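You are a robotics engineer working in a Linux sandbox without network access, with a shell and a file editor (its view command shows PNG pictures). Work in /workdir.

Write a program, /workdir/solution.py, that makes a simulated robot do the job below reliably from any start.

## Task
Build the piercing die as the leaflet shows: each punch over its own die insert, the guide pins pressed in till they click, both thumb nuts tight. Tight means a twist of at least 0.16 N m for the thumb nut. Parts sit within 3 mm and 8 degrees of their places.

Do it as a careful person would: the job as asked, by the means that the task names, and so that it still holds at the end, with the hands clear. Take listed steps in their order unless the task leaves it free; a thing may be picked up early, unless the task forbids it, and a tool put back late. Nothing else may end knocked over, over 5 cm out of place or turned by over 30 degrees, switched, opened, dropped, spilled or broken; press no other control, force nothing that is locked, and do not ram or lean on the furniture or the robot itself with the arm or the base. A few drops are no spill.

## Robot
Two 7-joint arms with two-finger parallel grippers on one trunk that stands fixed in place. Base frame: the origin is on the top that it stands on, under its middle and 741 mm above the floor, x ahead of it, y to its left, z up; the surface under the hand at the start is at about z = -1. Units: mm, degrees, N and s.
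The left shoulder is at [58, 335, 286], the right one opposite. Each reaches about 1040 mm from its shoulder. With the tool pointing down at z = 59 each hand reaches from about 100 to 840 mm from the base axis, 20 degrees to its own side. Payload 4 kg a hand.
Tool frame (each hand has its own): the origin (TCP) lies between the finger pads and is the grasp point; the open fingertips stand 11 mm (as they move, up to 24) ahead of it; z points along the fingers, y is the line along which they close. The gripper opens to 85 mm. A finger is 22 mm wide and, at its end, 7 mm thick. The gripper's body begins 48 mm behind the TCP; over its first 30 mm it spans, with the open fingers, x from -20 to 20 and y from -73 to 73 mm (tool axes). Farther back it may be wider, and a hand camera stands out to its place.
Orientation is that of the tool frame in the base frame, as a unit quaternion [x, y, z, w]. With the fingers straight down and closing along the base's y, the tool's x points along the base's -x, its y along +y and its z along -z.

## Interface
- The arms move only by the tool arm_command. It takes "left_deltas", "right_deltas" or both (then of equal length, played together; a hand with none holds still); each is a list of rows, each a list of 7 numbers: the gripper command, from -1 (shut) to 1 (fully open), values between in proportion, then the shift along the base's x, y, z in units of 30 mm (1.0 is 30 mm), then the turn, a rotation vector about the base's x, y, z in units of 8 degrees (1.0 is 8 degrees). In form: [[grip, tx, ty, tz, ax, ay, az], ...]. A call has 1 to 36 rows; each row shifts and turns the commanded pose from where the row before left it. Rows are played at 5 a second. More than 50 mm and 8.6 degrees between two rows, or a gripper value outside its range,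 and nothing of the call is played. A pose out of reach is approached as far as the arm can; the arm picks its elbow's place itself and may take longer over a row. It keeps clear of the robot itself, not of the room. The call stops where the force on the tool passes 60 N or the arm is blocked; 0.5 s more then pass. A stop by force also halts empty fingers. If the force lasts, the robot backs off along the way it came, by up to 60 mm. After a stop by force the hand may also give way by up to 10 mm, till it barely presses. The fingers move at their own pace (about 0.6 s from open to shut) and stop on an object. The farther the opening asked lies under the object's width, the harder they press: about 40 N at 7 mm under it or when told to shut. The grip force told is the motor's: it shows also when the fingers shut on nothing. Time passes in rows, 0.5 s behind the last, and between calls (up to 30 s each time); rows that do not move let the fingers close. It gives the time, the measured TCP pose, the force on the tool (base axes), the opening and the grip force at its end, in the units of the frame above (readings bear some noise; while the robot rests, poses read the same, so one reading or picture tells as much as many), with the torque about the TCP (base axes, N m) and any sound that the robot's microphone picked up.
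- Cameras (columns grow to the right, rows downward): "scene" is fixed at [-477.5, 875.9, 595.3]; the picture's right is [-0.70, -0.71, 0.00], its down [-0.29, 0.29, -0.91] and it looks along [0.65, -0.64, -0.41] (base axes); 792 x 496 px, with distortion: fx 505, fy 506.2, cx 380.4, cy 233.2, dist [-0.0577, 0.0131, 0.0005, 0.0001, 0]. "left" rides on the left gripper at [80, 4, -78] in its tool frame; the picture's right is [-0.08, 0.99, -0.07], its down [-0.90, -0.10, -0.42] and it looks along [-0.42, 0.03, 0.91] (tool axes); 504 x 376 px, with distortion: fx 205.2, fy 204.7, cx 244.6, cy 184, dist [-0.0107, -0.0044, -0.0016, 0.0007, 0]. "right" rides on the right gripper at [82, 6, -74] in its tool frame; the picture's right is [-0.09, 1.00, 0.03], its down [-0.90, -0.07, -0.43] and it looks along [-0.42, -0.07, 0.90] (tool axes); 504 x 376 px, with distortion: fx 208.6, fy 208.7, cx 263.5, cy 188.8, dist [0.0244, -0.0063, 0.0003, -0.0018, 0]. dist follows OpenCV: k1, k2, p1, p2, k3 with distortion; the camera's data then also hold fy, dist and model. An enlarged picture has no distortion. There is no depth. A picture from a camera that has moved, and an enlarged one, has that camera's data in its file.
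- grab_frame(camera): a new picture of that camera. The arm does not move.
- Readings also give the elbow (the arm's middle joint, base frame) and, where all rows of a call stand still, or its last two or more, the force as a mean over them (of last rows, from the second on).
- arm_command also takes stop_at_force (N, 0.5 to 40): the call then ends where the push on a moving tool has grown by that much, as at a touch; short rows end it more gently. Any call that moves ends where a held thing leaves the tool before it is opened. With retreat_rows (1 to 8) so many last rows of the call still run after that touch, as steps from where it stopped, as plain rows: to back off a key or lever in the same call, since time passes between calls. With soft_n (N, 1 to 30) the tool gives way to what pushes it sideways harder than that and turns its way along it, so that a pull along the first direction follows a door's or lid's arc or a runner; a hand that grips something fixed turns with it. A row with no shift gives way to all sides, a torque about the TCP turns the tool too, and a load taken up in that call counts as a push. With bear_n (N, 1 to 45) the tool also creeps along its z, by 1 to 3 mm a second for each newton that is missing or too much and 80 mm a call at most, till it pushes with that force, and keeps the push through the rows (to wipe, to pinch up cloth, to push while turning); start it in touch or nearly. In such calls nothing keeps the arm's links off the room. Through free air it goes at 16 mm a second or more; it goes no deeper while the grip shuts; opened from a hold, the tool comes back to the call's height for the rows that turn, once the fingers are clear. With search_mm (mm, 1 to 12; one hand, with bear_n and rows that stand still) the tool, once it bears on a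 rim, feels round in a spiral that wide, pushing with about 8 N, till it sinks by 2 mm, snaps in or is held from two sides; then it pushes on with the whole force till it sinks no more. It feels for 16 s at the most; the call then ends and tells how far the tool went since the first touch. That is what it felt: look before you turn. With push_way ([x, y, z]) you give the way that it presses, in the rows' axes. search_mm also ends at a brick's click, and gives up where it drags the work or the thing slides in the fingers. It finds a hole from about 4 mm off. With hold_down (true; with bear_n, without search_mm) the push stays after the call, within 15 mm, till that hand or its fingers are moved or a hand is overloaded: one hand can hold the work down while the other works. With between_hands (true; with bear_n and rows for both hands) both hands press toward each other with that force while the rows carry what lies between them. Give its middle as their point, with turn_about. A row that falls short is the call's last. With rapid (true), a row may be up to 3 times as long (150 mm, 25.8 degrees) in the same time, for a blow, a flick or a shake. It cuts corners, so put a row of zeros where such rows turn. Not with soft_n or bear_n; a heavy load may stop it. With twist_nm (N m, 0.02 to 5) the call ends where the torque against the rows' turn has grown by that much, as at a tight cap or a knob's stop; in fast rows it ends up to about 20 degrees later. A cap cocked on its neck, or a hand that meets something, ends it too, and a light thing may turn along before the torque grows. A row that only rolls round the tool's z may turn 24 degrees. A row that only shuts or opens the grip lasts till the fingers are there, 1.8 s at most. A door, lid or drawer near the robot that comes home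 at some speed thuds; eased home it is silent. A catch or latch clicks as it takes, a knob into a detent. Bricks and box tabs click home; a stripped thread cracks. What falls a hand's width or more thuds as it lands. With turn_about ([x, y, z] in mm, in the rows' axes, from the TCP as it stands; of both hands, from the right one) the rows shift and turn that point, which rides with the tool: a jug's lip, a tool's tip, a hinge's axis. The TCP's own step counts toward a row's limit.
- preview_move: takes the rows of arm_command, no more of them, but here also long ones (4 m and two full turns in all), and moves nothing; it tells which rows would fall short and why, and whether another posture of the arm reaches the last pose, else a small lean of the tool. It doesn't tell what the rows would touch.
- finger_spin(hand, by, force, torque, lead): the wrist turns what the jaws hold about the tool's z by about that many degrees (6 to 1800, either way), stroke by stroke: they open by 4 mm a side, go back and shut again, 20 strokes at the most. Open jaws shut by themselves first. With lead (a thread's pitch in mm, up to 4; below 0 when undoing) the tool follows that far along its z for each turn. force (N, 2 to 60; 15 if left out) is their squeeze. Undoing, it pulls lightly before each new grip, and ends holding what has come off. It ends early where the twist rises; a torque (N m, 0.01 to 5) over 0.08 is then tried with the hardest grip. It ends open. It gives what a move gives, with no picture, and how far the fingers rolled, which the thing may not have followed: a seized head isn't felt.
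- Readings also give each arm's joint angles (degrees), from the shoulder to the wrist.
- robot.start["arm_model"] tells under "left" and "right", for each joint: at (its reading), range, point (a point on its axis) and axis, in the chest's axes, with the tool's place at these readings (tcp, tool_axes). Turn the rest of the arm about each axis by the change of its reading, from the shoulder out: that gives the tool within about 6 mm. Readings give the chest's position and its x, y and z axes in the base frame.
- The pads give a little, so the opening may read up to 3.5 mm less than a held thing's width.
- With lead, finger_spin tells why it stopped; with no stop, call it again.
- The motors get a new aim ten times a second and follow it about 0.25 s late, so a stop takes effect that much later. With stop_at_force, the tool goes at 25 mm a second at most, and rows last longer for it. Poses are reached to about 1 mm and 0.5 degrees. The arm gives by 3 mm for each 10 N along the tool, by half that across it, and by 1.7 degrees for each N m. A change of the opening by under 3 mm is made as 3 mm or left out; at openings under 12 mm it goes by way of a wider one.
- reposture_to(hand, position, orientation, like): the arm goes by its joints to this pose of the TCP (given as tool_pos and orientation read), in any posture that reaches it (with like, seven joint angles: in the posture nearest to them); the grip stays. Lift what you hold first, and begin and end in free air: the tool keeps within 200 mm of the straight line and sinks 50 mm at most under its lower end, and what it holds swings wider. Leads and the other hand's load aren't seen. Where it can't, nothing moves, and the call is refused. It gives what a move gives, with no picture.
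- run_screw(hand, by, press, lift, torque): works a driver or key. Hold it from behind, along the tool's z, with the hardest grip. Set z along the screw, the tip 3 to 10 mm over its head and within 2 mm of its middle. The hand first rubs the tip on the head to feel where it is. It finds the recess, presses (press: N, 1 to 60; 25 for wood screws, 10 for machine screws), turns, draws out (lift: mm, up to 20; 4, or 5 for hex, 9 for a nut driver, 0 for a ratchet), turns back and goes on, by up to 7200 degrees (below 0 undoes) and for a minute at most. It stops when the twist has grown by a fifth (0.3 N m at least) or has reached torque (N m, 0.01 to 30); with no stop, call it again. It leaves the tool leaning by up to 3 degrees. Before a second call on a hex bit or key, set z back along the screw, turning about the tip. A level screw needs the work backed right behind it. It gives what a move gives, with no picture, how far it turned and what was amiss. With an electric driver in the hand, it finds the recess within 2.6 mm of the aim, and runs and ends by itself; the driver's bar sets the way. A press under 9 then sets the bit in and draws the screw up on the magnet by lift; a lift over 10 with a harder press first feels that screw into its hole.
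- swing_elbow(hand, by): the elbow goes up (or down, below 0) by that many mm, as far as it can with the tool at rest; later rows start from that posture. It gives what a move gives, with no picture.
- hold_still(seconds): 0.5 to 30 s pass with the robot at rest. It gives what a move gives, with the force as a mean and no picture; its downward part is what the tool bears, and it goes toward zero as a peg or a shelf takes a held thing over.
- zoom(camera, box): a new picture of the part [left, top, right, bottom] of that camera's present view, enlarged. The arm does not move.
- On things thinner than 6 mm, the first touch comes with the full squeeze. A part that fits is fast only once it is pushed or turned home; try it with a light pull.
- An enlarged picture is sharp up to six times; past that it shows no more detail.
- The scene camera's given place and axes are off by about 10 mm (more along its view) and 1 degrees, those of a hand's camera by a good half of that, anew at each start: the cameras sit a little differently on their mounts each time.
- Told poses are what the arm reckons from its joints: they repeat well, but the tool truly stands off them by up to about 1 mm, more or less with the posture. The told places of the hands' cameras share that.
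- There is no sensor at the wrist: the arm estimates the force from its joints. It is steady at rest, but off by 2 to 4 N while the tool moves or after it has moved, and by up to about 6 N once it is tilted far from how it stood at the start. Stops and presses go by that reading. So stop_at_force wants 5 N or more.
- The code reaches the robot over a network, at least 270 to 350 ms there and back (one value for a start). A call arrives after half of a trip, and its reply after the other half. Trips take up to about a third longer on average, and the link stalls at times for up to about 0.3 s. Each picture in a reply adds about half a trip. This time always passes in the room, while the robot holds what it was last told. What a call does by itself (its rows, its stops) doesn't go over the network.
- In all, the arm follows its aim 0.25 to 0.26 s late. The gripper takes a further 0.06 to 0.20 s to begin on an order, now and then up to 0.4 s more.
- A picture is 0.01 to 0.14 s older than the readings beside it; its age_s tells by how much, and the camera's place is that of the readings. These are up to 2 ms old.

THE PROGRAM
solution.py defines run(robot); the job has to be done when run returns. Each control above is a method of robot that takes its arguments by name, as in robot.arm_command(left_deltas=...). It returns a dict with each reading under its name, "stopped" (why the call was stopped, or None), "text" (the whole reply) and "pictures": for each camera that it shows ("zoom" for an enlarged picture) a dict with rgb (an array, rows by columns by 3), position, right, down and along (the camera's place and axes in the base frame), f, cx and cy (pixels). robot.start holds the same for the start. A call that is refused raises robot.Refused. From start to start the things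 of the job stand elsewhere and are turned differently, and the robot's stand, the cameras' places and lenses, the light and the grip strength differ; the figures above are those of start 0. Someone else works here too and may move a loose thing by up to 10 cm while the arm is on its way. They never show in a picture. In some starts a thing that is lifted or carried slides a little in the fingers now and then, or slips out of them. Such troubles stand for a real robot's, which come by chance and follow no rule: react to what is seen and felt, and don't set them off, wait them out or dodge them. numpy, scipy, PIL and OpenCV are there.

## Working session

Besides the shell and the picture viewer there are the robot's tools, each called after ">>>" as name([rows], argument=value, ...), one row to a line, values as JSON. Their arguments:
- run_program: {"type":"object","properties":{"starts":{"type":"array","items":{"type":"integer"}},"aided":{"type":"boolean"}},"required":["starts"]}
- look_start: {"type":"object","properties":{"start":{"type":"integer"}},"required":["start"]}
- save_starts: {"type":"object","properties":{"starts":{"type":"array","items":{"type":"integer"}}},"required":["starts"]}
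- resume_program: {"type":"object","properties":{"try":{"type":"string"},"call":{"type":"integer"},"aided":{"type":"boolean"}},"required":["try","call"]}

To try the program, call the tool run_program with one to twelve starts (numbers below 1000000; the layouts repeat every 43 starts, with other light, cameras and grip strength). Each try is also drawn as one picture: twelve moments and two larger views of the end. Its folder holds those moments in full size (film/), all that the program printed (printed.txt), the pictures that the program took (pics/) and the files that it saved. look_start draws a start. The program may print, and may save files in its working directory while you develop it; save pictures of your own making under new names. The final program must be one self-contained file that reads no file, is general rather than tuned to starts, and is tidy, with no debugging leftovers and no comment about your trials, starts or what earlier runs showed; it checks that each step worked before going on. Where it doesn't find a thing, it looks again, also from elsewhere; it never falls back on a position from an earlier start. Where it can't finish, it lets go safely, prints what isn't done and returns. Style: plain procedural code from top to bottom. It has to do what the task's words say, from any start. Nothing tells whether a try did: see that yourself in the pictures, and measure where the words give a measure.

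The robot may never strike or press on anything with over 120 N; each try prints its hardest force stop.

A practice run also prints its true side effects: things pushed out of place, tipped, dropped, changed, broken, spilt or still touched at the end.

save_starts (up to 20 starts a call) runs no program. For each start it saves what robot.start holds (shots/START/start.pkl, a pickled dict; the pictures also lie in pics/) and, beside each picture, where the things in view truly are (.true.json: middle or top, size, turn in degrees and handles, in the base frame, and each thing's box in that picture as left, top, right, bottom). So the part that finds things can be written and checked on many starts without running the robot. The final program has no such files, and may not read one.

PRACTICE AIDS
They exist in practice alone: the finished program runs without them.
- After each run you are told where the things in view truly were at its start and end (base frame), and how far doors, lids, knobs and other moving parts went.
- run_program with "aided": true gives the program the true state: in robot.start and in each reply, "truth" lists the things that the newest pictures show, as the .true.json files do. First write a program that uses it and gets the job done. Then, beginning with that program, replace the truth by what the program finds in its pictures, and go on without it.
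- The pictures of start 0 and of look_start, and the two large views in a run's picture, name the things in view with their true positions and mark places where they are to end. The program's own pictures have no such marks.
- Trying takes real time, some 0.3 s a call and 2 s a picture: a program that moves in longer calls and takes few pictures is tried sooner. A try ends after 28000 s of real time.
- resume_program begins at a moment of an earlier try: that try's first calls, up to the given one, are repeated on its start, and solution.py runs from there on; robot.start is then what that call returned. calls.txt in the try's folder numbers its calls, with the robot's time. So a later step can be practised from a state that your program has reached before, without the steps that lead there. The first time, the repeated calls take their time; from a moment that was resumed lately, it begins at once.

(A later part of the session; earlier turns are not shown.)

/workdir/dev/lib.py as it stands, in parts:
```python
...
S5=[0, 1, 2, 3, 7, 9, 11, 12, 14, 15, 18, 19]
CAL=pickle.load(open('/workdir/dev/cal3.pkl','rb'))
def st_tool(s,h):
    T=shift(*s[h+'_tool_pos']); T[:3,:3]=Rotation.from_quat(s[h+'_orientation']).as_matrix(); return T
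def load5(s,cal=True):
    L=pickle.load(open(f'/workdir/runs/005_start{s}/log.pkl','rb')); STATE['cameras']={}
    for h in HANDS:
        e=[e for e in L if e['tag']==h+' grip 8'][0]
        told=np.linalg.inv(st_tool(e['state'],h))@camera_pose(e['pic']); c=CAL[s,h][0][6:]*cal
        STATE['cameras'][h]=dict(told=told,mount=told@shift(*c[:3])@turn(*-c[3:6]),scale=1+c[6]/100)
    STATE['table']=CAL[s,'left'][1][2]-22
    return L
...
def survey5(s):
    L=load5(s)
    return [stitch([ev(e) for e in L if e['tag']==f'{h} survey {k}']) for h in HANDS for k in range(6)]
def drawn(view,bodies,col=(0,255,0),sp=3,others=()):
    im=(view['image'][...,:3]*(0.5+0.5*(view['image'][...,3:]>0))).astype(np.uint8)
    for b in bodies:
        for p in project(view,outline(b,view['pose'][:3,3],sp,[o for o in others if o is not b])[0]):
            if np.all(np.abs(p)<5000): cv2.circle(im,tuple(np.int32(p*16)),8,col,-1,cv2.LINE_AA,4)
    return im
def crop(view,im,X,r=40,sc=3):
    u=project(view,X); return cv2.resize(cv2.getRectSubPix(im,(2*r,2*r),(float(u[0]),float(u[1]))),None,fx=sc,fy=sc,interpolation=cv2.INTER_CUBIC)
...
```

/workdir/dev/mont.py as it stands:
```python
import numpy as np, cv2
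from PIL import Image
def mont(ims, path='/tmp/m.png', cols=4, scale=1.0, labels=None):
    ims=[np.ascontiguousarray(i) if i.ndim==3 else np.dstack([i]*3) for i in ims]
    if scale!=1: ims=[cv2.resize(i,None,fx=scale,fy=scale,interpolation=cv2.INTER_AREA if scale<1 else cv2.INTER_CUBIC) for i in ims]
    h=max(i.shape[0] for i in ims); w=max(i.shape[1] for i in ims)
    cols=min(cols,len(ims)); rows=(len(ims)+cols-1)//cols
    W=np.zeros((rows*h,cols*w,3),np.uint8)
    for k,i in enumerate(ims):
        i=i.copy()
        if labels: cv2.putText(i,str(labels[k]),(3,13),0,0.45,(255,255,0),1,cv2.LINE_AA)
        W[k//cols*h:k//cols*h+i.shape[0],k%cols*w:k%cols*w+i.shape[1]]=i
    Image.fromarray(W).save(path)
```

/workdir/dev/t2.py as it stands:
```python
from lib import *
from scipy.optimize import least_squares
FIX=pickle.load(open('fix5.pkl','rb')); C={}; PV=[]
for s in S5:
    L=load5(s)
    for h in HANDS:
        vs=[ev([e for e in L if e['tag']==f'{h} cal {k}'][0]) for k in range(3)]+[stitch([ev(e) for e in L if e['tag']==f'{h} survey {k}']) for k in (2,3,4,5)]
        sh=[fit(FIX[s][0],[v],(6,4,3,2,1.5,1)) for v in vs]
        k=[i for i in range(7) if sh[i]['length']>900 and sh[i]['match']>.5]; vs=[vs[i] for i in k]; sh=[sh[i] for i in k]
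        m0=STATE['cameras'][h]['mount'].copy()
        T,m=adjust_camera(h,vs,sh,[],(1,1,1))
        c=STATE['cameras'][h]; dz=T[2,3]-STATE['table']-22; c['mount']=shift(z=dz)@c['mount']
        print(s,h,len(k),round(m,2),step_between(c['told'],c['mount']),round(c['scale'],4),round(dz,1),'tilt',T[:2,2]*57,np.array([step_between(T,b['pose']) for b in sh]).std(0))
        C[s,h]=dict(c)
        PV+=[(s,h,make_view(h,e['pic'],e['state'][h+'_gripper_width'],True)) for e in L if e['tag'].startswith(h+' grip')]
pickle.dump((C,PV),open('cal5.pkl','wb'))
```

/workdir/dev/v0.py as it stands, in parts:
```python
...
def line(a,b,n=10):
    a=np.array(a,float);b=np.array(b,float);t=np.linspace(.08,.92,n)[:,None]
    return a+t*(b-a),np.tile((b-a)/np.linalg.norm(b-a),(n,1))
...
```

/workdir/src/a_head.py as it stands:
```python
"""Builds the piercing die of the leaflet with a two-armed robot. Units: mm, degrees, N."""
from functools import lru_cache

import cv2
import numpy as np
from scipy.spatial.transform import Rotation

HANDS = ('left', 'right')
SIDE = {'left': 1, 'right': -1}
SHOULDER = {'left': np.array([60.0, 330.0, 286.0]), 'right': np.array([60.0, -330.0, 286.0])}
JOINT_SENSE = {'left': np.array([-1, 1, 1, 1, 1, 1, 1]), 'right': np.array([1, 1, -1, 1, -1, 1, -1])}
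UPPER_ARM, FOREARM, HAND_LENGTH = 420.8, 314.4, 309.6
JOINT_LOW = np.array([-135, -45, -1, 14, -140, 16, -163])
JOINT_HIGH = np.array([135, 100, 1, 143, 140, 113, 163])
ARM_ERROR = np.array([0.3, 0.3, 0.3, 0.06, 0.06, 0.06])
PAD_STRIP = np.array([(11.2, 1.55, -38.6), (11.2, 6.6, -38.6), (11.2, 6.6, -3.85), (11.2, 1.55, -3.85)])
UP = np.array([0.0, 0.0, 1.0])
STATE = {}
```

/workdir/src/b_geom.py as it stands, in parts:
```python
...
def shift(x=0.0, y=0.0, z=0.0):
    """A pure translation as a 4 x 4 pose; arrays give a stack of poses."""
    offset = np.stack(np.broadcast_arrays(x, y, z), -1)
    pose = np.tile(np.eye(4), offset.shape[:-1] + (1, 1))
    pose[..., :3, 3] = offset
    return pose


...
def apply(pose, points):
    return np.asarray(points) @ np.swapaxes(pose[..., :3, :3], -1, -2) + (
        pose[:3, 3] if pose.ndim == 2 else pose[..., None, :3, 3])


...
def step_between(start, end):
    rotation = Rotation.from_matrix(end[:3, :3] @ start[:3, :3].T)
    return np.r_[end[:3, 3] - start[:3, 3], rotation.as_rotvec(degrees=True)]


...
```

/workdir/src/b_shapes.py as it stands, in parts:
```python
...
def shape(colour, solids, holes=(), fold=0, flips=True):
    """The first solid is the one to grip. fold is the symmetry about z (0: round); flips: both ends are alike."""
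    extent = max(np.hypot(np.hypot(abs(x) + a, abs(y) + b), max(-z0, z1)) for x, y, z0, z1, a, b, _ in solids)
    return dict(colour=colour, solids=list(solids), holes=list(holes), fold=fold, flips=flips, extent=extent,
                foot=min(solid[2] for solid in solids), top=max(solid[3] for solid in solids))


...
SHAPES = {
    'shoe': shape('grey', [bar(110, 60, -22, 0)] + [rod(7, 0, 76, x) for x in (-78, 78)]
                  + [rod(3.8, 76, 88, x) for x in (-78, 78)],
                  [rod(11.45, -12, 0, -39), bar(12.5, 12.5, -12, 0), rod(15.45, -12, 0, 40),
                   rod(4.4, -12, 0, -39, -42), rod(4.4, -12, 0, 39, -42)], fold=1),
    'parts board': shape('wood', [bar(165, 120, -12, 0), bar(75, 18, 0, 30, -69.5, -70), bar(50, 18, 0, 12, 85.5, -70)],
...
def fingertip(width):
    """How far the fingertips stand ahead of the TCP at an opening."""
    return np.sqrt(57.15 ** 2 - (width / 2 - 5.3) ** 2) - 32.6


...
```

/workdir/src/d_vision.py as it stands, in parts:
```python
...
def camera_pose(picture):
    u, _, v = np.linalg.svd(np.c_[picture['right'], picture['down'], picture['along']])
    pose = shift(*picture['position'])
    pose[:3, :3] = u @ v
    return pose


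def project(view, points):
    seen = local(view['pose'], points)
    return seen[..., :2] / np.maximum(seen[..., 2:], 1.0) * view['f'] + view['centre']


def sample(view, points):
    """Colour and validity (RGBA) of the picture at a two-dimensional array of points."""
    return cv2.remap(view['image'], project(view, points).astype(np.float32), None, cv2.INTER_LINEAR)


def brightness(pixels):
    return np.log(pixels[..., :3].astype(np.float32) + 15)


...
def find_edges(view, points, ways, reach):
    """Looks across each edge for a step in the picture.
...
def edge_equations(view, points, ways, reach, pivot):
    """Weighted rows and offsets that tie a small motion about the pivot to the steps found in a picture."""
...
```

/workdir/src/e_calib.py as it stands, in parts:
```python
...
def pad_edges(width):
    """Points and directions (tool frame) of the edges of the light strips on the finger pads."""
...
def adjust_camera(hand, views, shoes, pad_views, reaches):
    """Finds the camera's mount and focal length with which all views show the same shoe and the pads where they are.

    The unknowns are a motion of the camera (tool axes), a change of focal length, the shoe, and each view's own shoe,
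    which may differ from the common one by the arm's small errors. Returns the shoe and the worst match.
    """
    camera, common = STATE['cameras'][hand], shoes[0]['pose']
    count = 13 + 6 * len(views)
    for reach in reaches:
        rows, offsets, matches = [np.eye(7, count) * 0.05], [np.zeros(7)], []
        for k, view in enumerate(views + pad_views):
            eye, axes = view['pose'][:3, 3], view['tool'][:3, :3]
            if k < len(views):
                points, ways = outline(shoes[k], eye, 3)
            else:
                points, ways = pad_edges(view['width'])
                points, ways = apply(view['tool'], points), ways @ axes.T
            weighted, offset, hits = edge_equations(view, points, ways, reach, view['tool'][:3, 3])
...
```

```bash
cd /workdir/dev; python - <<'E'
p='/workdir/src/e_calib.py'; s=open(p).read()
s=s.replace("[np.eye(7, count) * 0.05]","[np.eye(7, count) / CAMERA_ERROR[:, None]]"); open(p,'w').write(s)
p='/workdir/src/a_head.py'; s=open(p).read()
s=s.replace("PAD_STRIP =","CAMERA_ERROR = np.array([6, 6, 6, 0.6, 0.6, 0.6, 0.4])\nPAD_STRIP ="); open(p,'w').write(s)
E
sed -i "s/\[stitch(\[ev(e) for e in L if e\['tag'\]==f'{h} survey {k}'\]) for k in (2,3,4,5)\]/[ev(e) for k in (2,3,4,5) for e in L if e['tag']==f'{h} wide {k}']/; s/^FIX=/CAMERA_ERROR[2]=.05; FIX=/" t2.py; python t2.py
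```

```text
0 left 7 0.65 [ 4.94  3.87 -0.09 -0.43  0.08  0.19] 1.0024 -0.1 tilt [ 0.42 -0.34] [0.21 0.24 0.08 0.01 0.01 0.01]
0 right 6 0.58 [  3.19   1.62 -11.4    0.67   0.41  -0.16] 1.0016 0.5 tilt [ 0.28 -0.41] [0.14 0.18 0.15 0.03 0.02 0.02]
1 left 6 0.71 [ 8.9  -8.99 -1.34  0.16 -0.14  0.12] 0.9991 -0.1 tilt [-0.06  0.05] [0.23 0.24 0.18 0.01 0.01 0.02]
1 right 7 0.74 [-6.1   4.5  12.09 -0.33  0.4   0.04] 0.9986 0.4 tilt [-0.03  0.02] [0.23 0.15 0.1  0.01 0.01 0.01]
2 left 7 0.73 [ 5.15 -1.36  4.94  0.3  -0.07  0.33] 1.0016 0.5 tilt [0.2  0.06] [0.19 0.19 0.06 0.01 0.01 0.01]
2 right 5 0.69 [-4.55 -5.78 -0.98  0.28 -0.01  0.24] 1.0038 0.2 tilt [ 0.07 -0.07] [0.11 0.16 0.1  0.01 0.01 0.01]
3 left 7 0.75 [ 10.54  -0.09 -17.22   0.19  -0.01   0.58] 1.0032 -0.4 tilt [-0.16  0.02] [0.19 0.1  0.13 0.01 0.01 0.01]
3 right 7 0.73 [-8.32  2.47 12.89 -0.48  0.31  0.54] 1.0018 -0.2 tilt [-0.1   0.09] [0.12 0.19 0.14 0.02 0.01 0.01]
7 left 7 0.67 [  1.39   3.72 -15.42   0.59  -0.51  -0.82] 0.9992 -0.1 tilt [ 0.01 -0.18] [0.17 0.26 0.1  0.01 0.01 0.01]
7 right 6 0.72 [  1.36   0.72 -10.66  -0.21   0.45  -0.08] 1.0012 -0.1 tilt [-0.04 -0.13] [0.09 0.11 0.08 0.01 0.01 0.  ]
9 left 7 0.75 [-4.23  0.76  7.32  0.39 -0.05 -0.22] 1.0002 -0.8 tilt [-0.13  0.12] [0.25 0.11 0.09 0.02 0.01 0.01]
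9 right 6 0.73 [ 5.91 -0.95 -3.63  0.12  0.47 -0.46] 0.9994 0.0 tilt [-0.12  0.07] [0.14 0.07 0.08 0.02 0.01 0.01]
11 left 5 0.67 [ 1.4   3.14  2.9   0.31  0.63 -0.51] 1.0012 -0.1 tilt [0.17 0.01] [0.12 0.2  0.11 0.01 0.01 0.01]
11 right 7 0.77 [-5.64 -0.39  8.59 -0.13 -0.26  0.  ] 1.0 -0.1 tilt [ 0.08 -0.14] [0.16 0.11 0.09 0.01 0.01 0.01]
12 left 5 0.64 [ 1.16  2.62  7.86 -0.31 -0.06  0.13] 1.0032 0.2 tilt [ 0.28 -0.18] [0.18 0.14 0.12 0.02 0.01 0.01]
12 right 7 0.71 [-0.21  2.54 -6.66  0.16 -0.02 -0.27] 0.9995 0.1 tilt [-0.04 -0.12] [0.14 0.25 0.08 0.01 0.01 0.01]
14 left 5 0.75 [-5.7  -6.88 -0.35  0.19  0.72  1.03] 1.0013 0.0 tilt [-0.16  0.01] [0.07 0.12 0.1  0.01 0.01 0.01]
14 right 7 0.66 [ 1.86 -0.12 -7.02 -0.38  0.23  0.02] 1.0016 0.1 tilt [-0.07 -0.14] [0.14 0.14 0.17 0.02 0.01 0.01]
15 left 5 0.75 [-6.68 -4.29 -4.01  0.13  0.48  0.15] 1.0008 -0.4 tilt [-0.09  0.1 ] [0.11 0.14 0.09 0.01 0.01 0.01]
15 right 7 0.59 [-7.4  -1.68  7.29 -0.57  0.21  0.38] 0.9986 0.5 tilt [-0.26  0.2 ] [0.29 0.48 0.16 0.02 0.02 0.02]
18 left 7 0.76 [ 2.38 -1.    8.26 -0.16 -0.08  0.2 ] 1.0007 -0.1 tilt [-0.01  0.1 ] [0.15 0.07 0.1  0.01 0.01 0.01]
18 right 7 0.69 [-1.67  1.95  1.57 -0.25  0.04  0.25] 0.9992 0.3 tilt [-0.02 -0.04] [0.1  0.08 0.12 0.01 0.01 0.01]
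19 left 7 0.71 [ 2.12 -5.05 -6.6   0.28 -0.1  -0.28] 1.0012 -0.4 tilt [-0.14 -0.1 ] [0.14 0.07 0.1  0.01 0.01 0.01]
19 right 5 0.77 [-0.31  1.36 -2.57 -0.22 -0.08  0.29] 1.0017 -0.0 tilt [-0.09 -0.03] [0.06 0.13 0.1  0.01 0.01 0.  ]
```

```bash
cd /workdir/dev; cat > t3.py <<'E'
from lib import *
C,PV=pickle.load(open('cal5.pkl','rb')); ims=[]; R={}
for (s,h),c in C.items():
    vs=[v for a,b,v in PV if (a,b)==(s,h)]; M=c['mount'].copy()
    for reach in (2.5,2,1.5,1,.6,.4,.3):
        A=[];b=[]
        for v in vs:
            v['tool']=np.eye(4); v['pose']=M; P,W=pad_edges(v['width']); r,o,hit=edge_equations(v,P,W,reach,np.array([11,0,0])); A.append(r); b.append(o)
        A=np.vstack(A)[:,:3]; st=np.linalg.lstsq(A,np.concatenate(b),rcond=None)[0]; M=shift(*st)@M
    print(s,h,step_between(c['mount'],M)[:3],end=' | ')
    R.setdefault('all',[]).append(step_between(c['mount'],M)[:3])
    for v in vs:
        v['pose']=M; P,W=pad_edges(v['width']); ac,off,sure,valid,px=find_edges(v,P,W,.6)
        o=np.where(valid&(sure>.6),off,np.nan).reshape(2,4,10); o[0]*=-1
        R.setdefault(round(v['width']/8),[]).append(o)
        if (s,h) in((1,'left'),(3,'right')) and round(v['width']/8) in (11,3):
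            im=v['image'][...,:3].copy(); im=(255*(im/255)**.6).astype(np.uint8)
            for p in project(v,P): cv2.circle(im,tuple(np.int32(p*16)),12,(0,255,0),-1,cv2.LINE_AA,4)
            ims.append(im)
a=np.array(R.pop('all')); print('\nmean',a.mean(0),a.std(0))
print(ac.reshape(2,4,10,3)[1,:,5])
for k,o in R.items():
    o=np.array(o); print(k*8); print(np.nanmedian(o,axis=(0,1))[:,::3],np.nanstd(o,axis=(0,1,3)),np.isfinite(o).mean((0,1,3)))
mont(ims,cols=3)
E
python t3.py 2>&1 | grep -v Warn
```

```text
0 left [-0.04  0.65  1.3 ] | 0 right [-3.11 -0.2   3.09] | 1 left [ 0.14 -0.7   1.6 ] | 1 right [-3.04 -0.48  1.97] | 2 left [ 0.61 -1.6   1.12] | 2 right [-2.07  0.35  2.36] | 3 left [-2.26  0.77  0.62] | 3 right [-2.29 -0.3   1.  ] | 7 left [-1.23  1.04  1.05] | 7 right [-2.59 -0.03  0.7 ] | 9 left [-2.17  0.22  0.19] | 9 right [-0.66 -0.75 -0.75] | 11 left [-2.08  0.52  0.69] | 11 right [-0.85  1.22 -0.23] | 12 left [ 1.84  0.67 -0.38] | 12 right [-1.51 -1.08  1.35] | 14 left [-1.06  1.14  0.24] | 14 right [-1.09  1.15 -0.22] | 15 left [-1.89  0.95  1.41] | 15 right [-2.18 -0.92  2.6 ] | 18 left [-1.13  1.15  2.49] | 18 right [-1.71  0.16  1.45] | 19 left [-1.95  0.7   0.69] | 19 right [-1.16 -1.26 -0.13] | 
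mean [-1.39  0.14  1.01] [1.14 0.84 1.  ]
[[-0.71  0.   -0.7 ]
 [ 0.15  0.99 -0.  ]
 [ 0.84  0.    0.54]
 [-0.07 -1.   -0.  ]]
88
[[-0.13  0.02 -0.17  0.07]
 [ 0.11  0.06  0.12  0.08]
 [-0.05 -0.04 -0.03 -0.16]
 [-0.06 -0.04 -0.01 -0.12]] [0.23 0.29 0.29 0.31] [0.19 0.41 0.36 0.36]
48
[[ 0.04  0.11  0.01  0.02]
 [-0.    0.01  0.06 -0.07]
 [-0.08 -0.08 -0.16  0.07]
 [ 0.12  0.11  0.05  0.02]] [0.25 0.31 0.32 0.23] [0.36 0.44 0.34 0.4 ]
24
[[ 0.16  0.17  0.17  0.17]
 [-0.05 -0.14 -0.   -0.02]
 [-0.52 -0.24 -0.17 -0.54]
 [ 0.42  0.44  0.42  0.39]] [0.32 0.36 0.57 0.35] [0.33 0.37 0.25 0.57]
8
[[-0.02  0.16  0.24  0.2 ]
 [-0.18 -0.15 -0.07 -0.36]
 [-0.69  0.08 -0.31  0.17]
 [ 0.35  0.38  0.35  0.3 ]] [0.34 0.37 0.63 0.36] [0.35 0.39 0.23 0.63]
```

View /tmp/m.png

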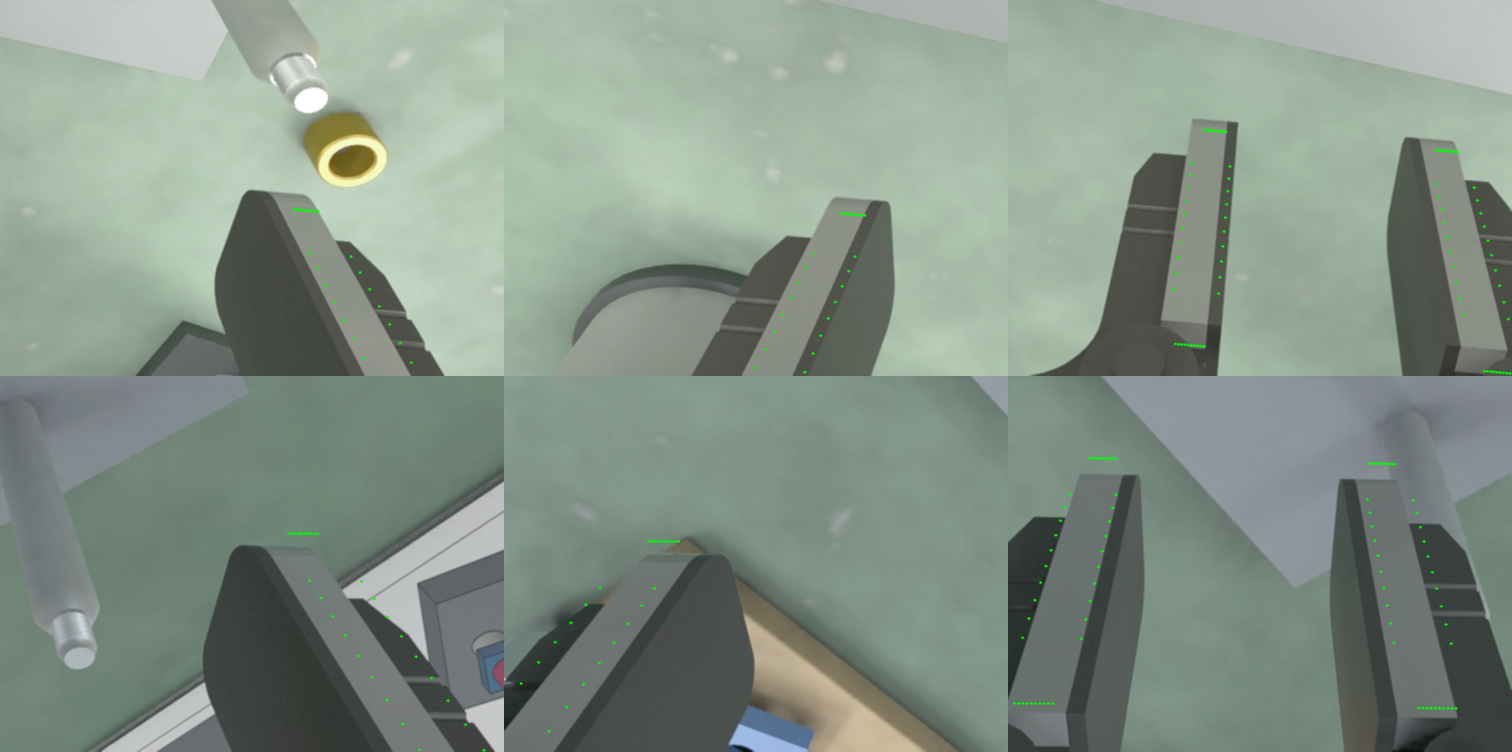

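```bash
cd /workdir/dev; sed -i 's/M=shift(\*st)@M/M=shift(*-st)@M/' t3.py; python t3.py 2>&1 | grep -v Warn
```

```text
0 left [ 0.04 -0.33 -0.73] | 0 right [ 1.03  0.11 -1.06] | 1 left [ 0.01  0.31 -1.08] | 1 right [ 0.37  0.09 -0.34] | 2 left [ 0.04  0.46 -1.05] | 2 right [ 0.2  -0.06 -0.57] | 3 left [ 0.33 -0.11  0.14] | 3 right [ 0.27  0.07 -0.05] | 7 left [ 0.15 -0.29 -0.21] | 7 right [ 0.72 -0.01  0.08] | 9 left [ 0.5  -0.08  0.38] | 9 right [0.41 0.54 0.48] | 11 left [ 0.54 -0.14 -0.05] | 11 right [ 0.18 -0.43 -0.13] | 12 left [-0.72 -0.22 -0.43] | 12 right [ 0.24  0.21 -0.22] | 14 left [ 0.23 -0.39 -0.2 ] | 14 right [ 0.4  -0.41  0.15] | 15 left [ 0.41 -0.32 -0.37] | 15 right [ 0.9   0.35 -1.39] | 18 left [ 0.2  -0.18 -0.63] | 18 right [ 0.15 -0.02 -0.23] | 19 left [ 0.14 -0.09  0.09] | 19 right [0.13 0.18 0.05] | 
mean [ 0.29 -0.03 -0.31] [0.33 0.27 0.47]
[[-0.71  0.   -0.71]
 [ 0.12  0.99 -0.  ]
 [ 0.83  0.    0.55]
 [-0.05 -1.   -0.  ]]
88
[[-0.01 -0.29 -0.26 -0.32]
 [ 0.05  0.06  0.06 -0.  ]
 [-0.02 -0.02 -0.01 -0.01]
 [-0.01 -0.02 -0.03 -0.02]] [0.19 0.07 0.12 0.05] [0.19 0.46 0.5  0.47]
48
[[-0.15 -0.15 -0.13 -0.14]
 [ 0.02  0.02  0.02 -0.05]
 [-0.24 -0.24 -0.26 -0.24]
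 [ 0.04  0.04  0.04  0.03]] [0.12 0.06 0.11 0.04] [0.41 0.5  0.5  0.5 ]
24
[[-0.06 -0.05 -0.05 -0.05]
 [ 0.    0.01  0.01 -0.06]
 [-0.35 -0.34 -0.34 -0.34]
 [ 0.06  0.05  0.05  0.04]] [0.11 0.06 0.07 0.04] [0.89 0.95 0.99 1.  ]
8
[[-0.01 -0.01 -0.   -0.01]
 [-0.   -0.    0.   -0.08]
 [-0.37 -0.38 -0.37 -0.37]
 [ 0.07  0.06  0.06  0.06]] [0.1  0.06 0.1  0.06] [0.91 0.96 0.97 1.  ]
```

```bash
cd /workdir/dev; cat > t4.py <<'E'
from lib import *
C,PV=pickle.load(open('cal5.pkl','rb')); rows=[];rhs=[]; N=len(C); names='x_near x_tip z_near z_tip a0 a1 dz85 dz50 dy85 dy50'.split(); K=len(names)
for n,((s,h),c) in enumerate(C.items()):
    vs=[v for a,b,v in PV if (a,b)==(s,h)]; M=c['mount'].copy()
    for reach in (2.5,2,1.5,1,.6,.6):
        A=[];b=[]
        for v in vs:
            v['tool']=np.eye(4); v['pose']=M; P,W=pad_edges(v['width']); r,o,hit=edge_equations(v,P,W,reach,np.array([11,0,0])); A.append(r); b.append(o)
        A=np.vstack(A)[:,:3]; st=np.linalg.lstsq(A,np.concatenate(b),rcond=None)[0]; M=shift(*-st)@M
    d=step_between(c['mount'],M)[:3]
    for v in vs:
        v['pose']=M; P,W=pad_edges(v['width']); ac,off,sure,valid,px=find_edges(v,P,W,.7); w=v['width']
        t=(P[:,2]-fingertip(w)-PAD_STRIP[0,2])/34.75; a=(abs(P[:,1])-w/2-PAD_STRIP[0,1])/5.05; sg=np.sign(P[:,1])
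        J=np.zeros((len(P),K+6*N)); J[:,:K]=np.c_[ac[:,0]*(1-t),ac[:,0]*t,ac[:,2]*(1-t),ac[:,2]*t,ac[:,1]*sg*(1-a),ac[:,1]*sg*a,ac[:,2]*(w>80),ac[:,2]*(abs(w-50)<5),ac[:,1]*sg*(w>80),ac[:,1]*sg*(abs(w-50)<5)]
        J[:,K+6*n:K+6*n+6]=np.c_[ac,np.radians(np.cross(P,ac))]; ok=valid&(sure>.8)
        rows.append(J[ok]/.2); rhs.append((off-ac@d)[ok]/.2)
m=sum(map(len,rows))
rows.append(np.diag(np.r_[np.full(K,.1),np.tile([3,3,3,8,8,8],N)])); rhs.append(np.zeros(K+6*N))
A=np.vstack(rows);b=np.concatenate(rhs); x=np.linalg.lstsq(A,b,rcond=None)[0]
print(dict(zip(names,x[:K].round(2)))); print(x[K:].reshape(-1,6).mean(0),x[K:].reshape(-1,6).std(0),np.percentile(abs(A@x-b)[:m]*.2,[50,90,99]))
E
python t4.py
```

```text
{'x_near': np.float64(-0.15), 'x_tip': np.float64(-0.4), 'z_near': np.float64(0.21), 'z_tip': np.float64(-0.1), 'a0': np.float64(-0.05), 'a1': np.float64(0.0), 'dz85': np.float64(0.45), 'dz50': np.float64(0.18), 'dy85': np.float64(0.08), 'dy50': np.float64(0.01)}
[-0.    0.03  0.   -0.   -0.02  0.01] [0.31 0.27 0.48 0.05 0.08 0.09] [0.03 0.08 0.32]
```

```bash
cd /workdir/dev; python - <<'E'
import re
p='/workdir/src/a_head.py'; s=open(p).read()
s=re.sub(r"PAD_STRIP = .*","PAD_STRIP = np.array([(11.05, 1.5, -38.4), (11.05, 6.6, -38.4), (10.8, 6.6, -4.0), (10.8, 1.5, -4.0)])",s); open(p,'w').write(s)
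p='/workdir/src/b_shapes.py'; s=open(p).read()
s=s.replace("width / 2 - 5.3","width / 2 - 5.8"); open(p,'w').write(s)
p='lib.py'; s=open(p).read()
s=s.replace("    STATE['table']=CAL","    if cal: STATE['cameras']={h:dict(C5[s,h]) for h in HANDS}\n    STATE['table']=CAL").replace("def st_tool","C5=pickle.load(open('/workdir/dev/c5.pkl','rb'))\ndef st_tool"); open(p,'w').write(s)
import pickle; pickle.dump(pickle.load(open('cal5.pkl','rb'))[0],open('c5.pkl','wb'))
E
cat > t5.py <<'E'
from lib import *
FIX=pickle.load(open('fix5.pkl','rb'))
NM={'small round die insert':'small insert','square die insert':'square insert','large round die insert':'large insert','pillar spacer':'spacer','urethane spring':'spring','pillar collar':'collar','thumb nut':'thumb nut','small round piercing punch':'small punch','square piercing punch':'square punch','large round piercing punch':'large punch','stripper plate':'stripper plate','punch holder plate':'holder plate','backing plate':'backing plate','guide pin':'guide pin'}
COL={'white':(255,255,255),'black':(130,130,130),'red':(255,0,0),'brass':(255,255,0),'blue':(60,60,255),'orange':(255,128,0),'wood':(170,110,90),'table':(0,200,0),'rack':(255,0,255)}
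ims=[]
def col(v,P):
    px=sample(v,P[None])[0]; px=px[px[:,3]==255]
    return np.median(brightness(px),0) if len(px)>len(P)*.5 else None
ALL={}
for s in S5:
    V=survey5(s); B=FIX[s]; im=np.zeros((400,480,3),np.uint8)
    for a in np.arange(-1,1.5,.25): cv2.line(im,(int(140+a*250),0),(int(140+a*250),400),(40,40,40)); cv2.line(im,(0,int(140-a*250)),(480,int(140-a*250)),(40,40,40))
    g=np.array([(x,y,0) for x in range(-100,101,20) for y in (-50,-28,28,50)])
    ref={h:np.median([c for c in (col(v,apply(B[0]['pose'],g)) for v in V if v['hand']==h) if c is not None],0) for h in HANDS}
    for v in V:
        it=[]
        for t in CAL[s,'truth']:
            k=NM.get(t['name'])
            if not k or (t['tilt']>5 and k!='guide pin'): continue
            f=SHAPES[k]; r=(f['solids'][0][4]+(f['holes'][0][4] if f['holes'] else 0))/2 if 'plate' not in k else 13
            a=np.arange(12)*np.pi/6; P=np.c_[r*np.cos(a),r*np.sin(a),0*a+(f['top'] if k!='guide pin' else 4)]+t['centre']; it.append((f['colour'],P))
        rs=np.random.RandomState(0); d=rs.randn(12,3)*(2,2,0)
        for i in range(8): it.append(('wood',apply(B[1]['pose'],d+[rs.uniform(-160,160),rs.uniform(-40,115),0])))
        it.append(('rack',apply(B[1]['pose'],d+[-95,-70,30]))); it.append(('wood',apply(B[2]['pose'],d+[-150,0,0])))
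        for i in range(10): a=i*.63; it.append(('table',apply(B[0]['pose'],d+[150*np.cos(a),130*np.sin(a),-22])))
        for c,P in it:
            x=col(v,P)
            if x is None: continue
            x=x-ref[v['hand']]; ALL.setdefault(c,[]).append([x[0]-x[1],x[2]-x[1],x[1]]); cv2.circle(im,(int(140+(x[0]-x[1])*250),int(140-(x[2]-x[1])*250)),2,COL[c],-1)
    ims.append(im)
mont(ims,labels=S5)
for c,a in ALL.items(): print(c,np.median(a,0),np.percentile(a,3,0),np.percentile(a,97,0))
E
python t5.py
```

```text
numpy/_core/fromnumeric.py:3860: RuntimeWarning: Mean of empty slice.
  return _methods._mean(a, axis=axis, dtype=dtype,
numpy/_core/_methods.py:144: RuntimeWarning: invalid value encountered in scalar divide
  ret = ret.dtype.type(ret / rcount)
Traceback (most recent call last):
  File "/workdir/dev/t5.py", line 29, in <module>
    x=x-ref[v['hand']]; ALL.setdefault(c,[]).append([x[0]-x[1],x[2]-x[1],x[1]]); cv2.circle(im,(int(140+(x[0]-x[1])*250),int(140-(x[2]-x[1])*250)),2,COL[c],-1)
                                                                                                ~~~^^^^^^^^^^^^^^^^^^^^^
ValueError: cannot convert float NaN to integer
```

View /tmp/m.png

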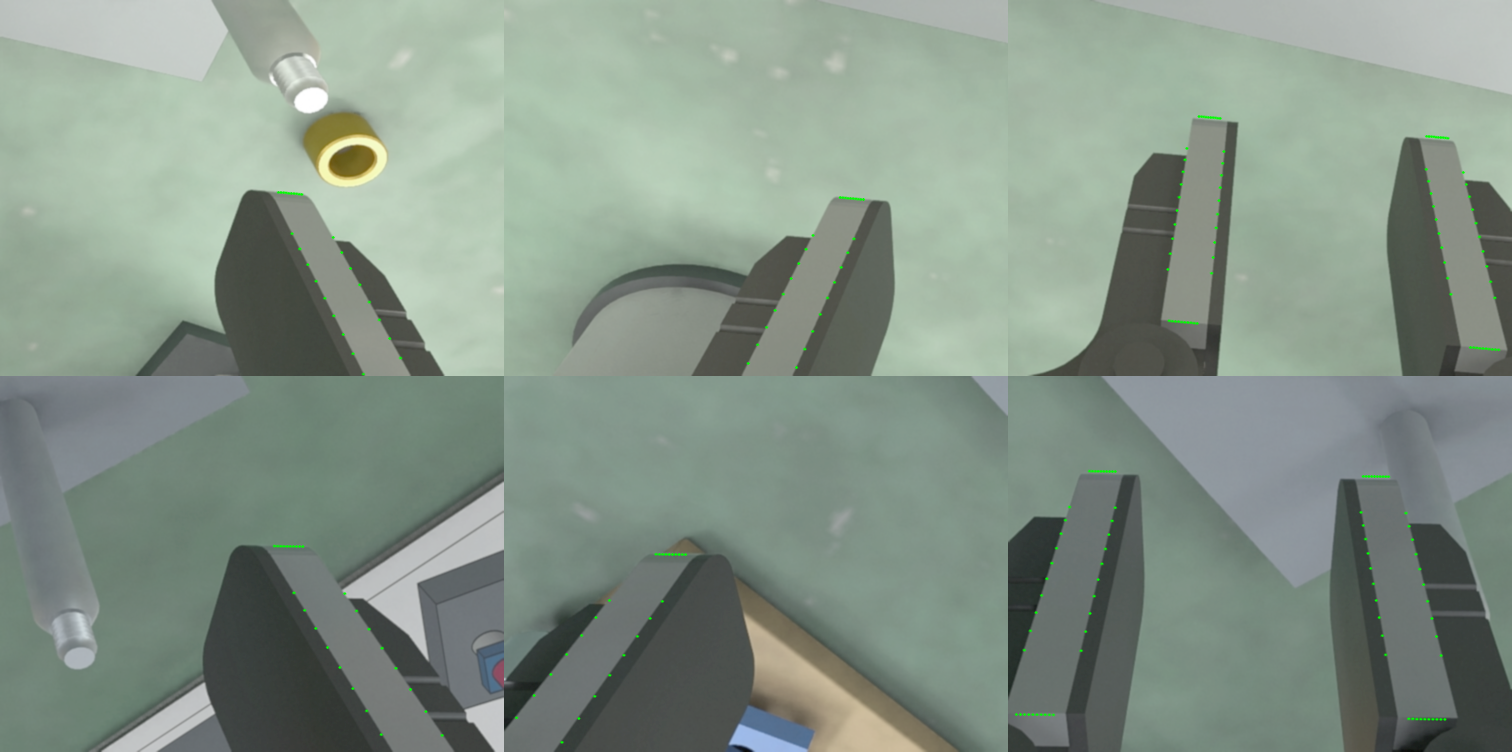

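```bash
cd /workdir/dev; python - <<'E'
p='t5.py'; s=open(p).read()
s=s.replace("for v in V if v['hand']==h) if c","for v in [ev([e for e in L if e['tag']==f'{h} cal {k}'][0]) for k in range(3)]) if c").replace("V=survey5(s);","V=survey5(s); L=load5(s);"); open(p,'w').write(s)
E
python t5.py
```

```text
white [ 0.01 -0.03  0.42] [-0.   -0.07  0.1 ] [0.04 0.03 0.7 ]
black [ 0.03 -0.04 -0.47] [ 0.02 -0.06 -0.65] [ 0.05 -0.02 -0.22]
red [ 0.85 -0.09 -0.38] [ 0.71 -0.35 -0.64] [ 1.03  0.1  -0.12]
wood [ 0.17 -0.32  0.11] [ 0.02 -0.46 -0.44] [ 0.24 -0.04  0.4 ]
rack [ 0.27 -0.42 -0.01] [ 0.23 -0.65 -0.22] [ 0.36 -0.27  0.17]
table [-0.13 -0.13 -0.06] [-0.21 -0.24 -0.35] [-0.09 -0.1   0.19]
brass [ 0.21 -0.6   0.22] [ 0.02 -0.81 -0.12] [ 0.31 -0.28  0.58]
blue [-0.24  0.28  0.02] [-0.31  0.23 -0.14] [-0.16  0.39  0.24]
orange [ 0.46 -0.46  0.12] [ 0.25 -0.83 -0.04] [ 0.58 -0.33  0.36]
```

View /tmp/m.png

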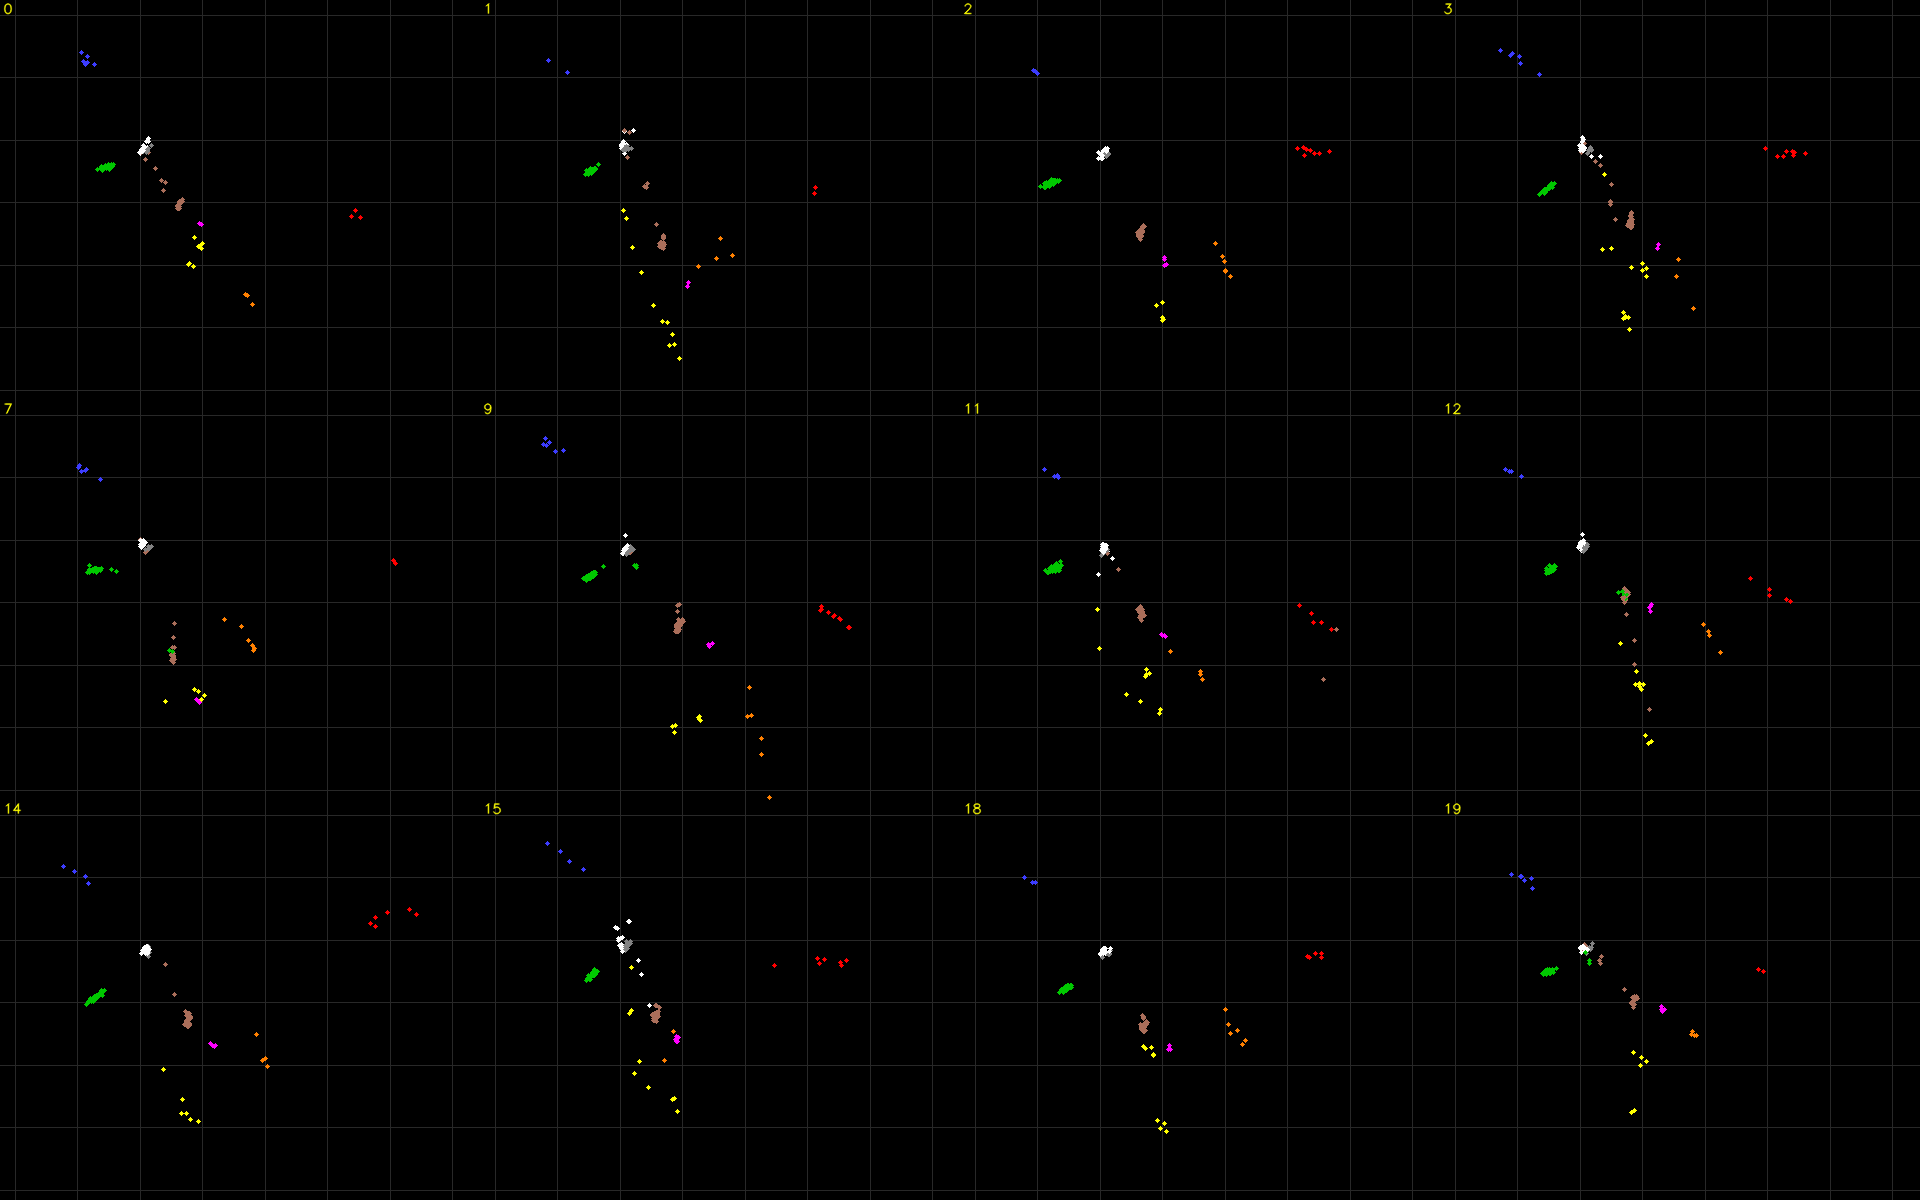

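```bash
cd /workdir/dev; cat > t6.py <<'E'
from lib import *
SHAPES['arm base']=shape('grey',[bar(50,50,0,12),rod(48,12,240)]); SHAPES['post']=shape('grey',[rod(50,0,60),bar(100,50,90,105,-50)])
B=[dict(kind='arm base',pose=shift(60,y,0)) for y in (330,-330)]+[dict(kind='post',pose=shift())]
V=survey5(3); ims=[]
for k,b in ((0,0),(3,0),(4,0),(4,2),(10,2),(6,1),(9,1),(10,1)):
    v=V[k]; ims.append(crop(v,drawn(v,[B[b]],sp=6),B[b]['pose'][:3,3]+[20,0,30],110,2))
p=pickle.load(open('/workdir/shots/3/start.pkl','rb'))['pictures']['scene']
im=p['rgb']; ims+=[cv2.resize(im[y:y+220,x:x+220],None,fx=2,fy=2,interpolation=cv2.INTER_CUBIC) for x,y in ((280,160),(420,110))]
mont(ims,cols=5)
E
python t6.py
```

```text
(no output)
```

View /tmp/m.png

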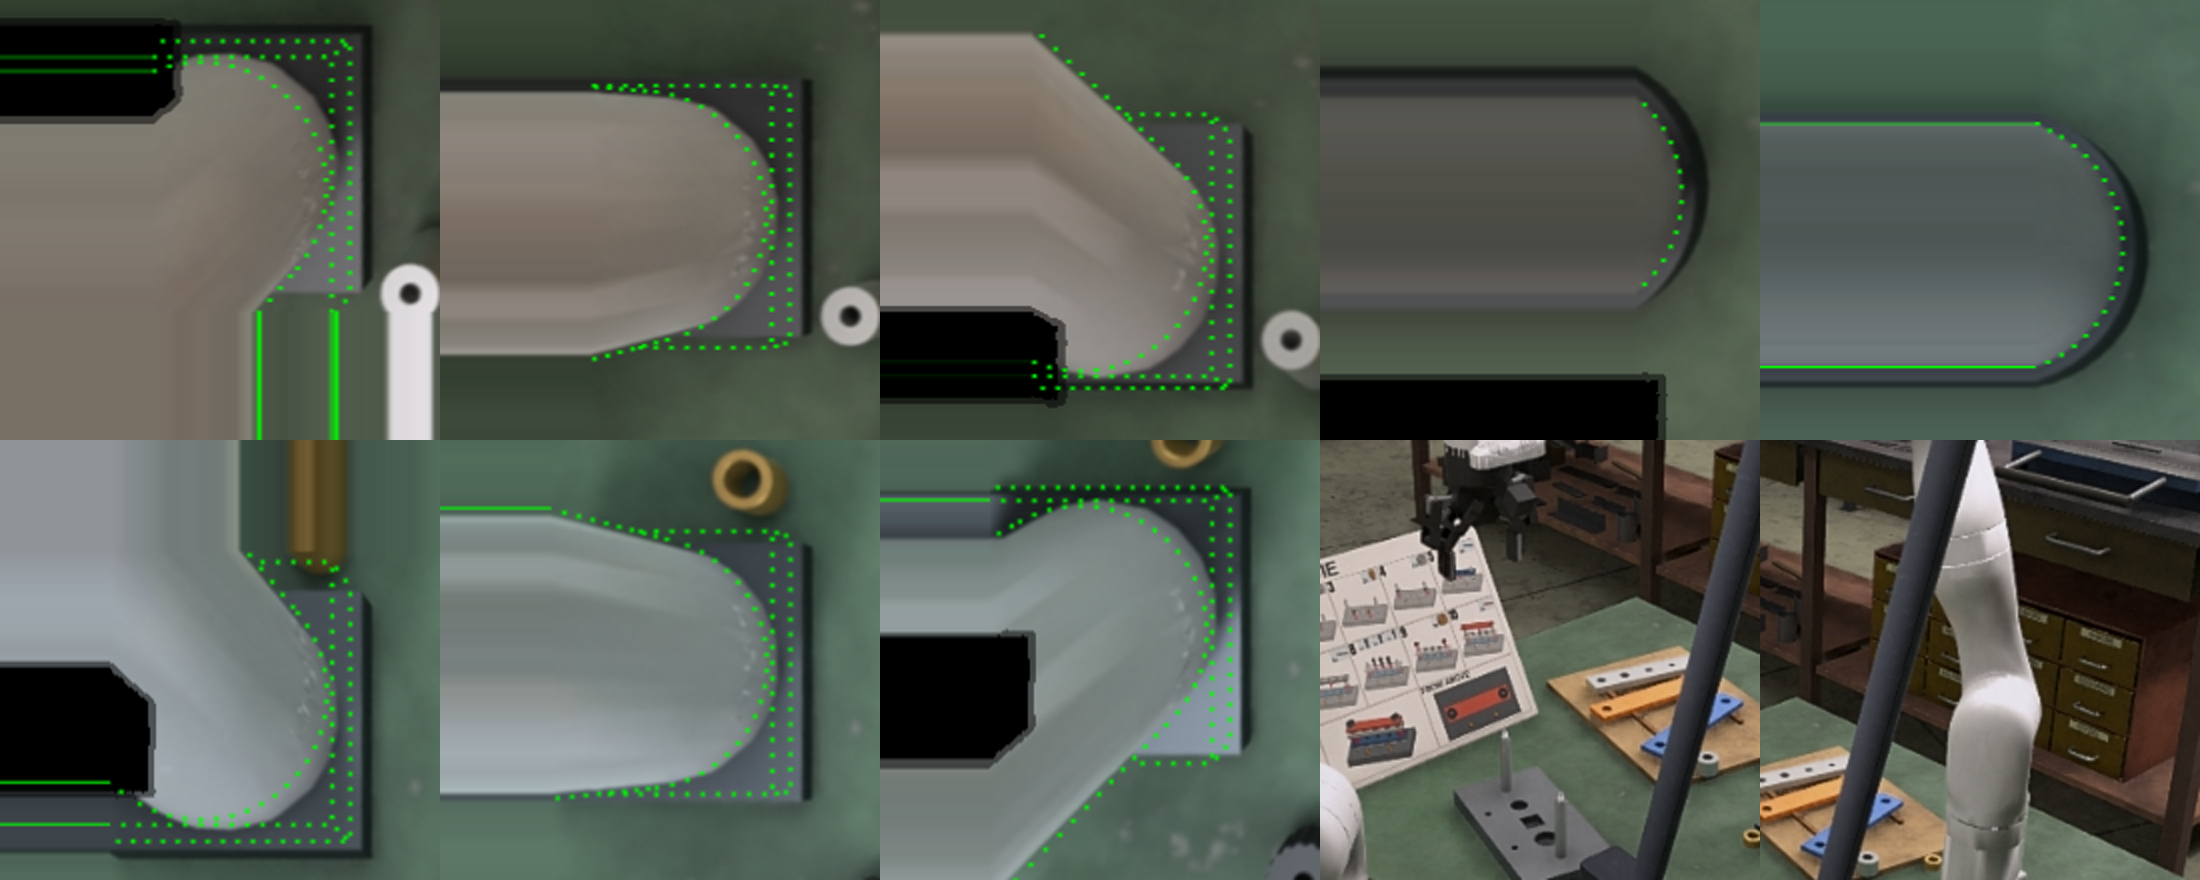

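```bash
cd /workdir/dev; cat > t6.py <<'E'
from lib import *
ims=[]
SHAPES['arm base']=shape('grey',[bar(53,50,-12,0),rod(47,0,340),bar(25,35,0,150,-40)]); SHAPES['post']=shape('grey',[rod(54,-12,60),bar(80,32,85,105,-45)])
B=[dict(kind='arm base',pose=shift(60,y,0)) for y in (330,-330)]+[dict(kind='post',pose=shift())]
for s in (0,3,7):
    p=pickle.load(open(f'/workdir/shots/{s}/start.pkl','rb'))['pictures']['scene']
    K=np.array([[p['f'],0,p['cx']],[0,p['fy'],p['cy']],[0,0,1]]); im=cv2.undistort(p['rgb'],K,np.array(p['dist']))
    v=dict(pose=camera_pose(p),f=p['f'],centre=K[:2,2],image=cv2.cvtColor(im,cv2.COLOR_RGB2RGBA)); print(p['position'])
    im=drawn(v,B,sp=15)
    for z in range(100,700,50):
        u=project(v,np.array([-20-.4*(z-100),0,z])); cv2.circle(im,tuple(np.int32(u)),1,(255,0,0),-1)
    ims.append(crop(v,im,np.array([0,100,200]),160,2))
mont(ims,cols=5)
E
python t6.py
```

```text
[-477.5  875.9  595.3]
[-760.4  674.9  902.1]
[-798.9  932.6 1134.9]
```

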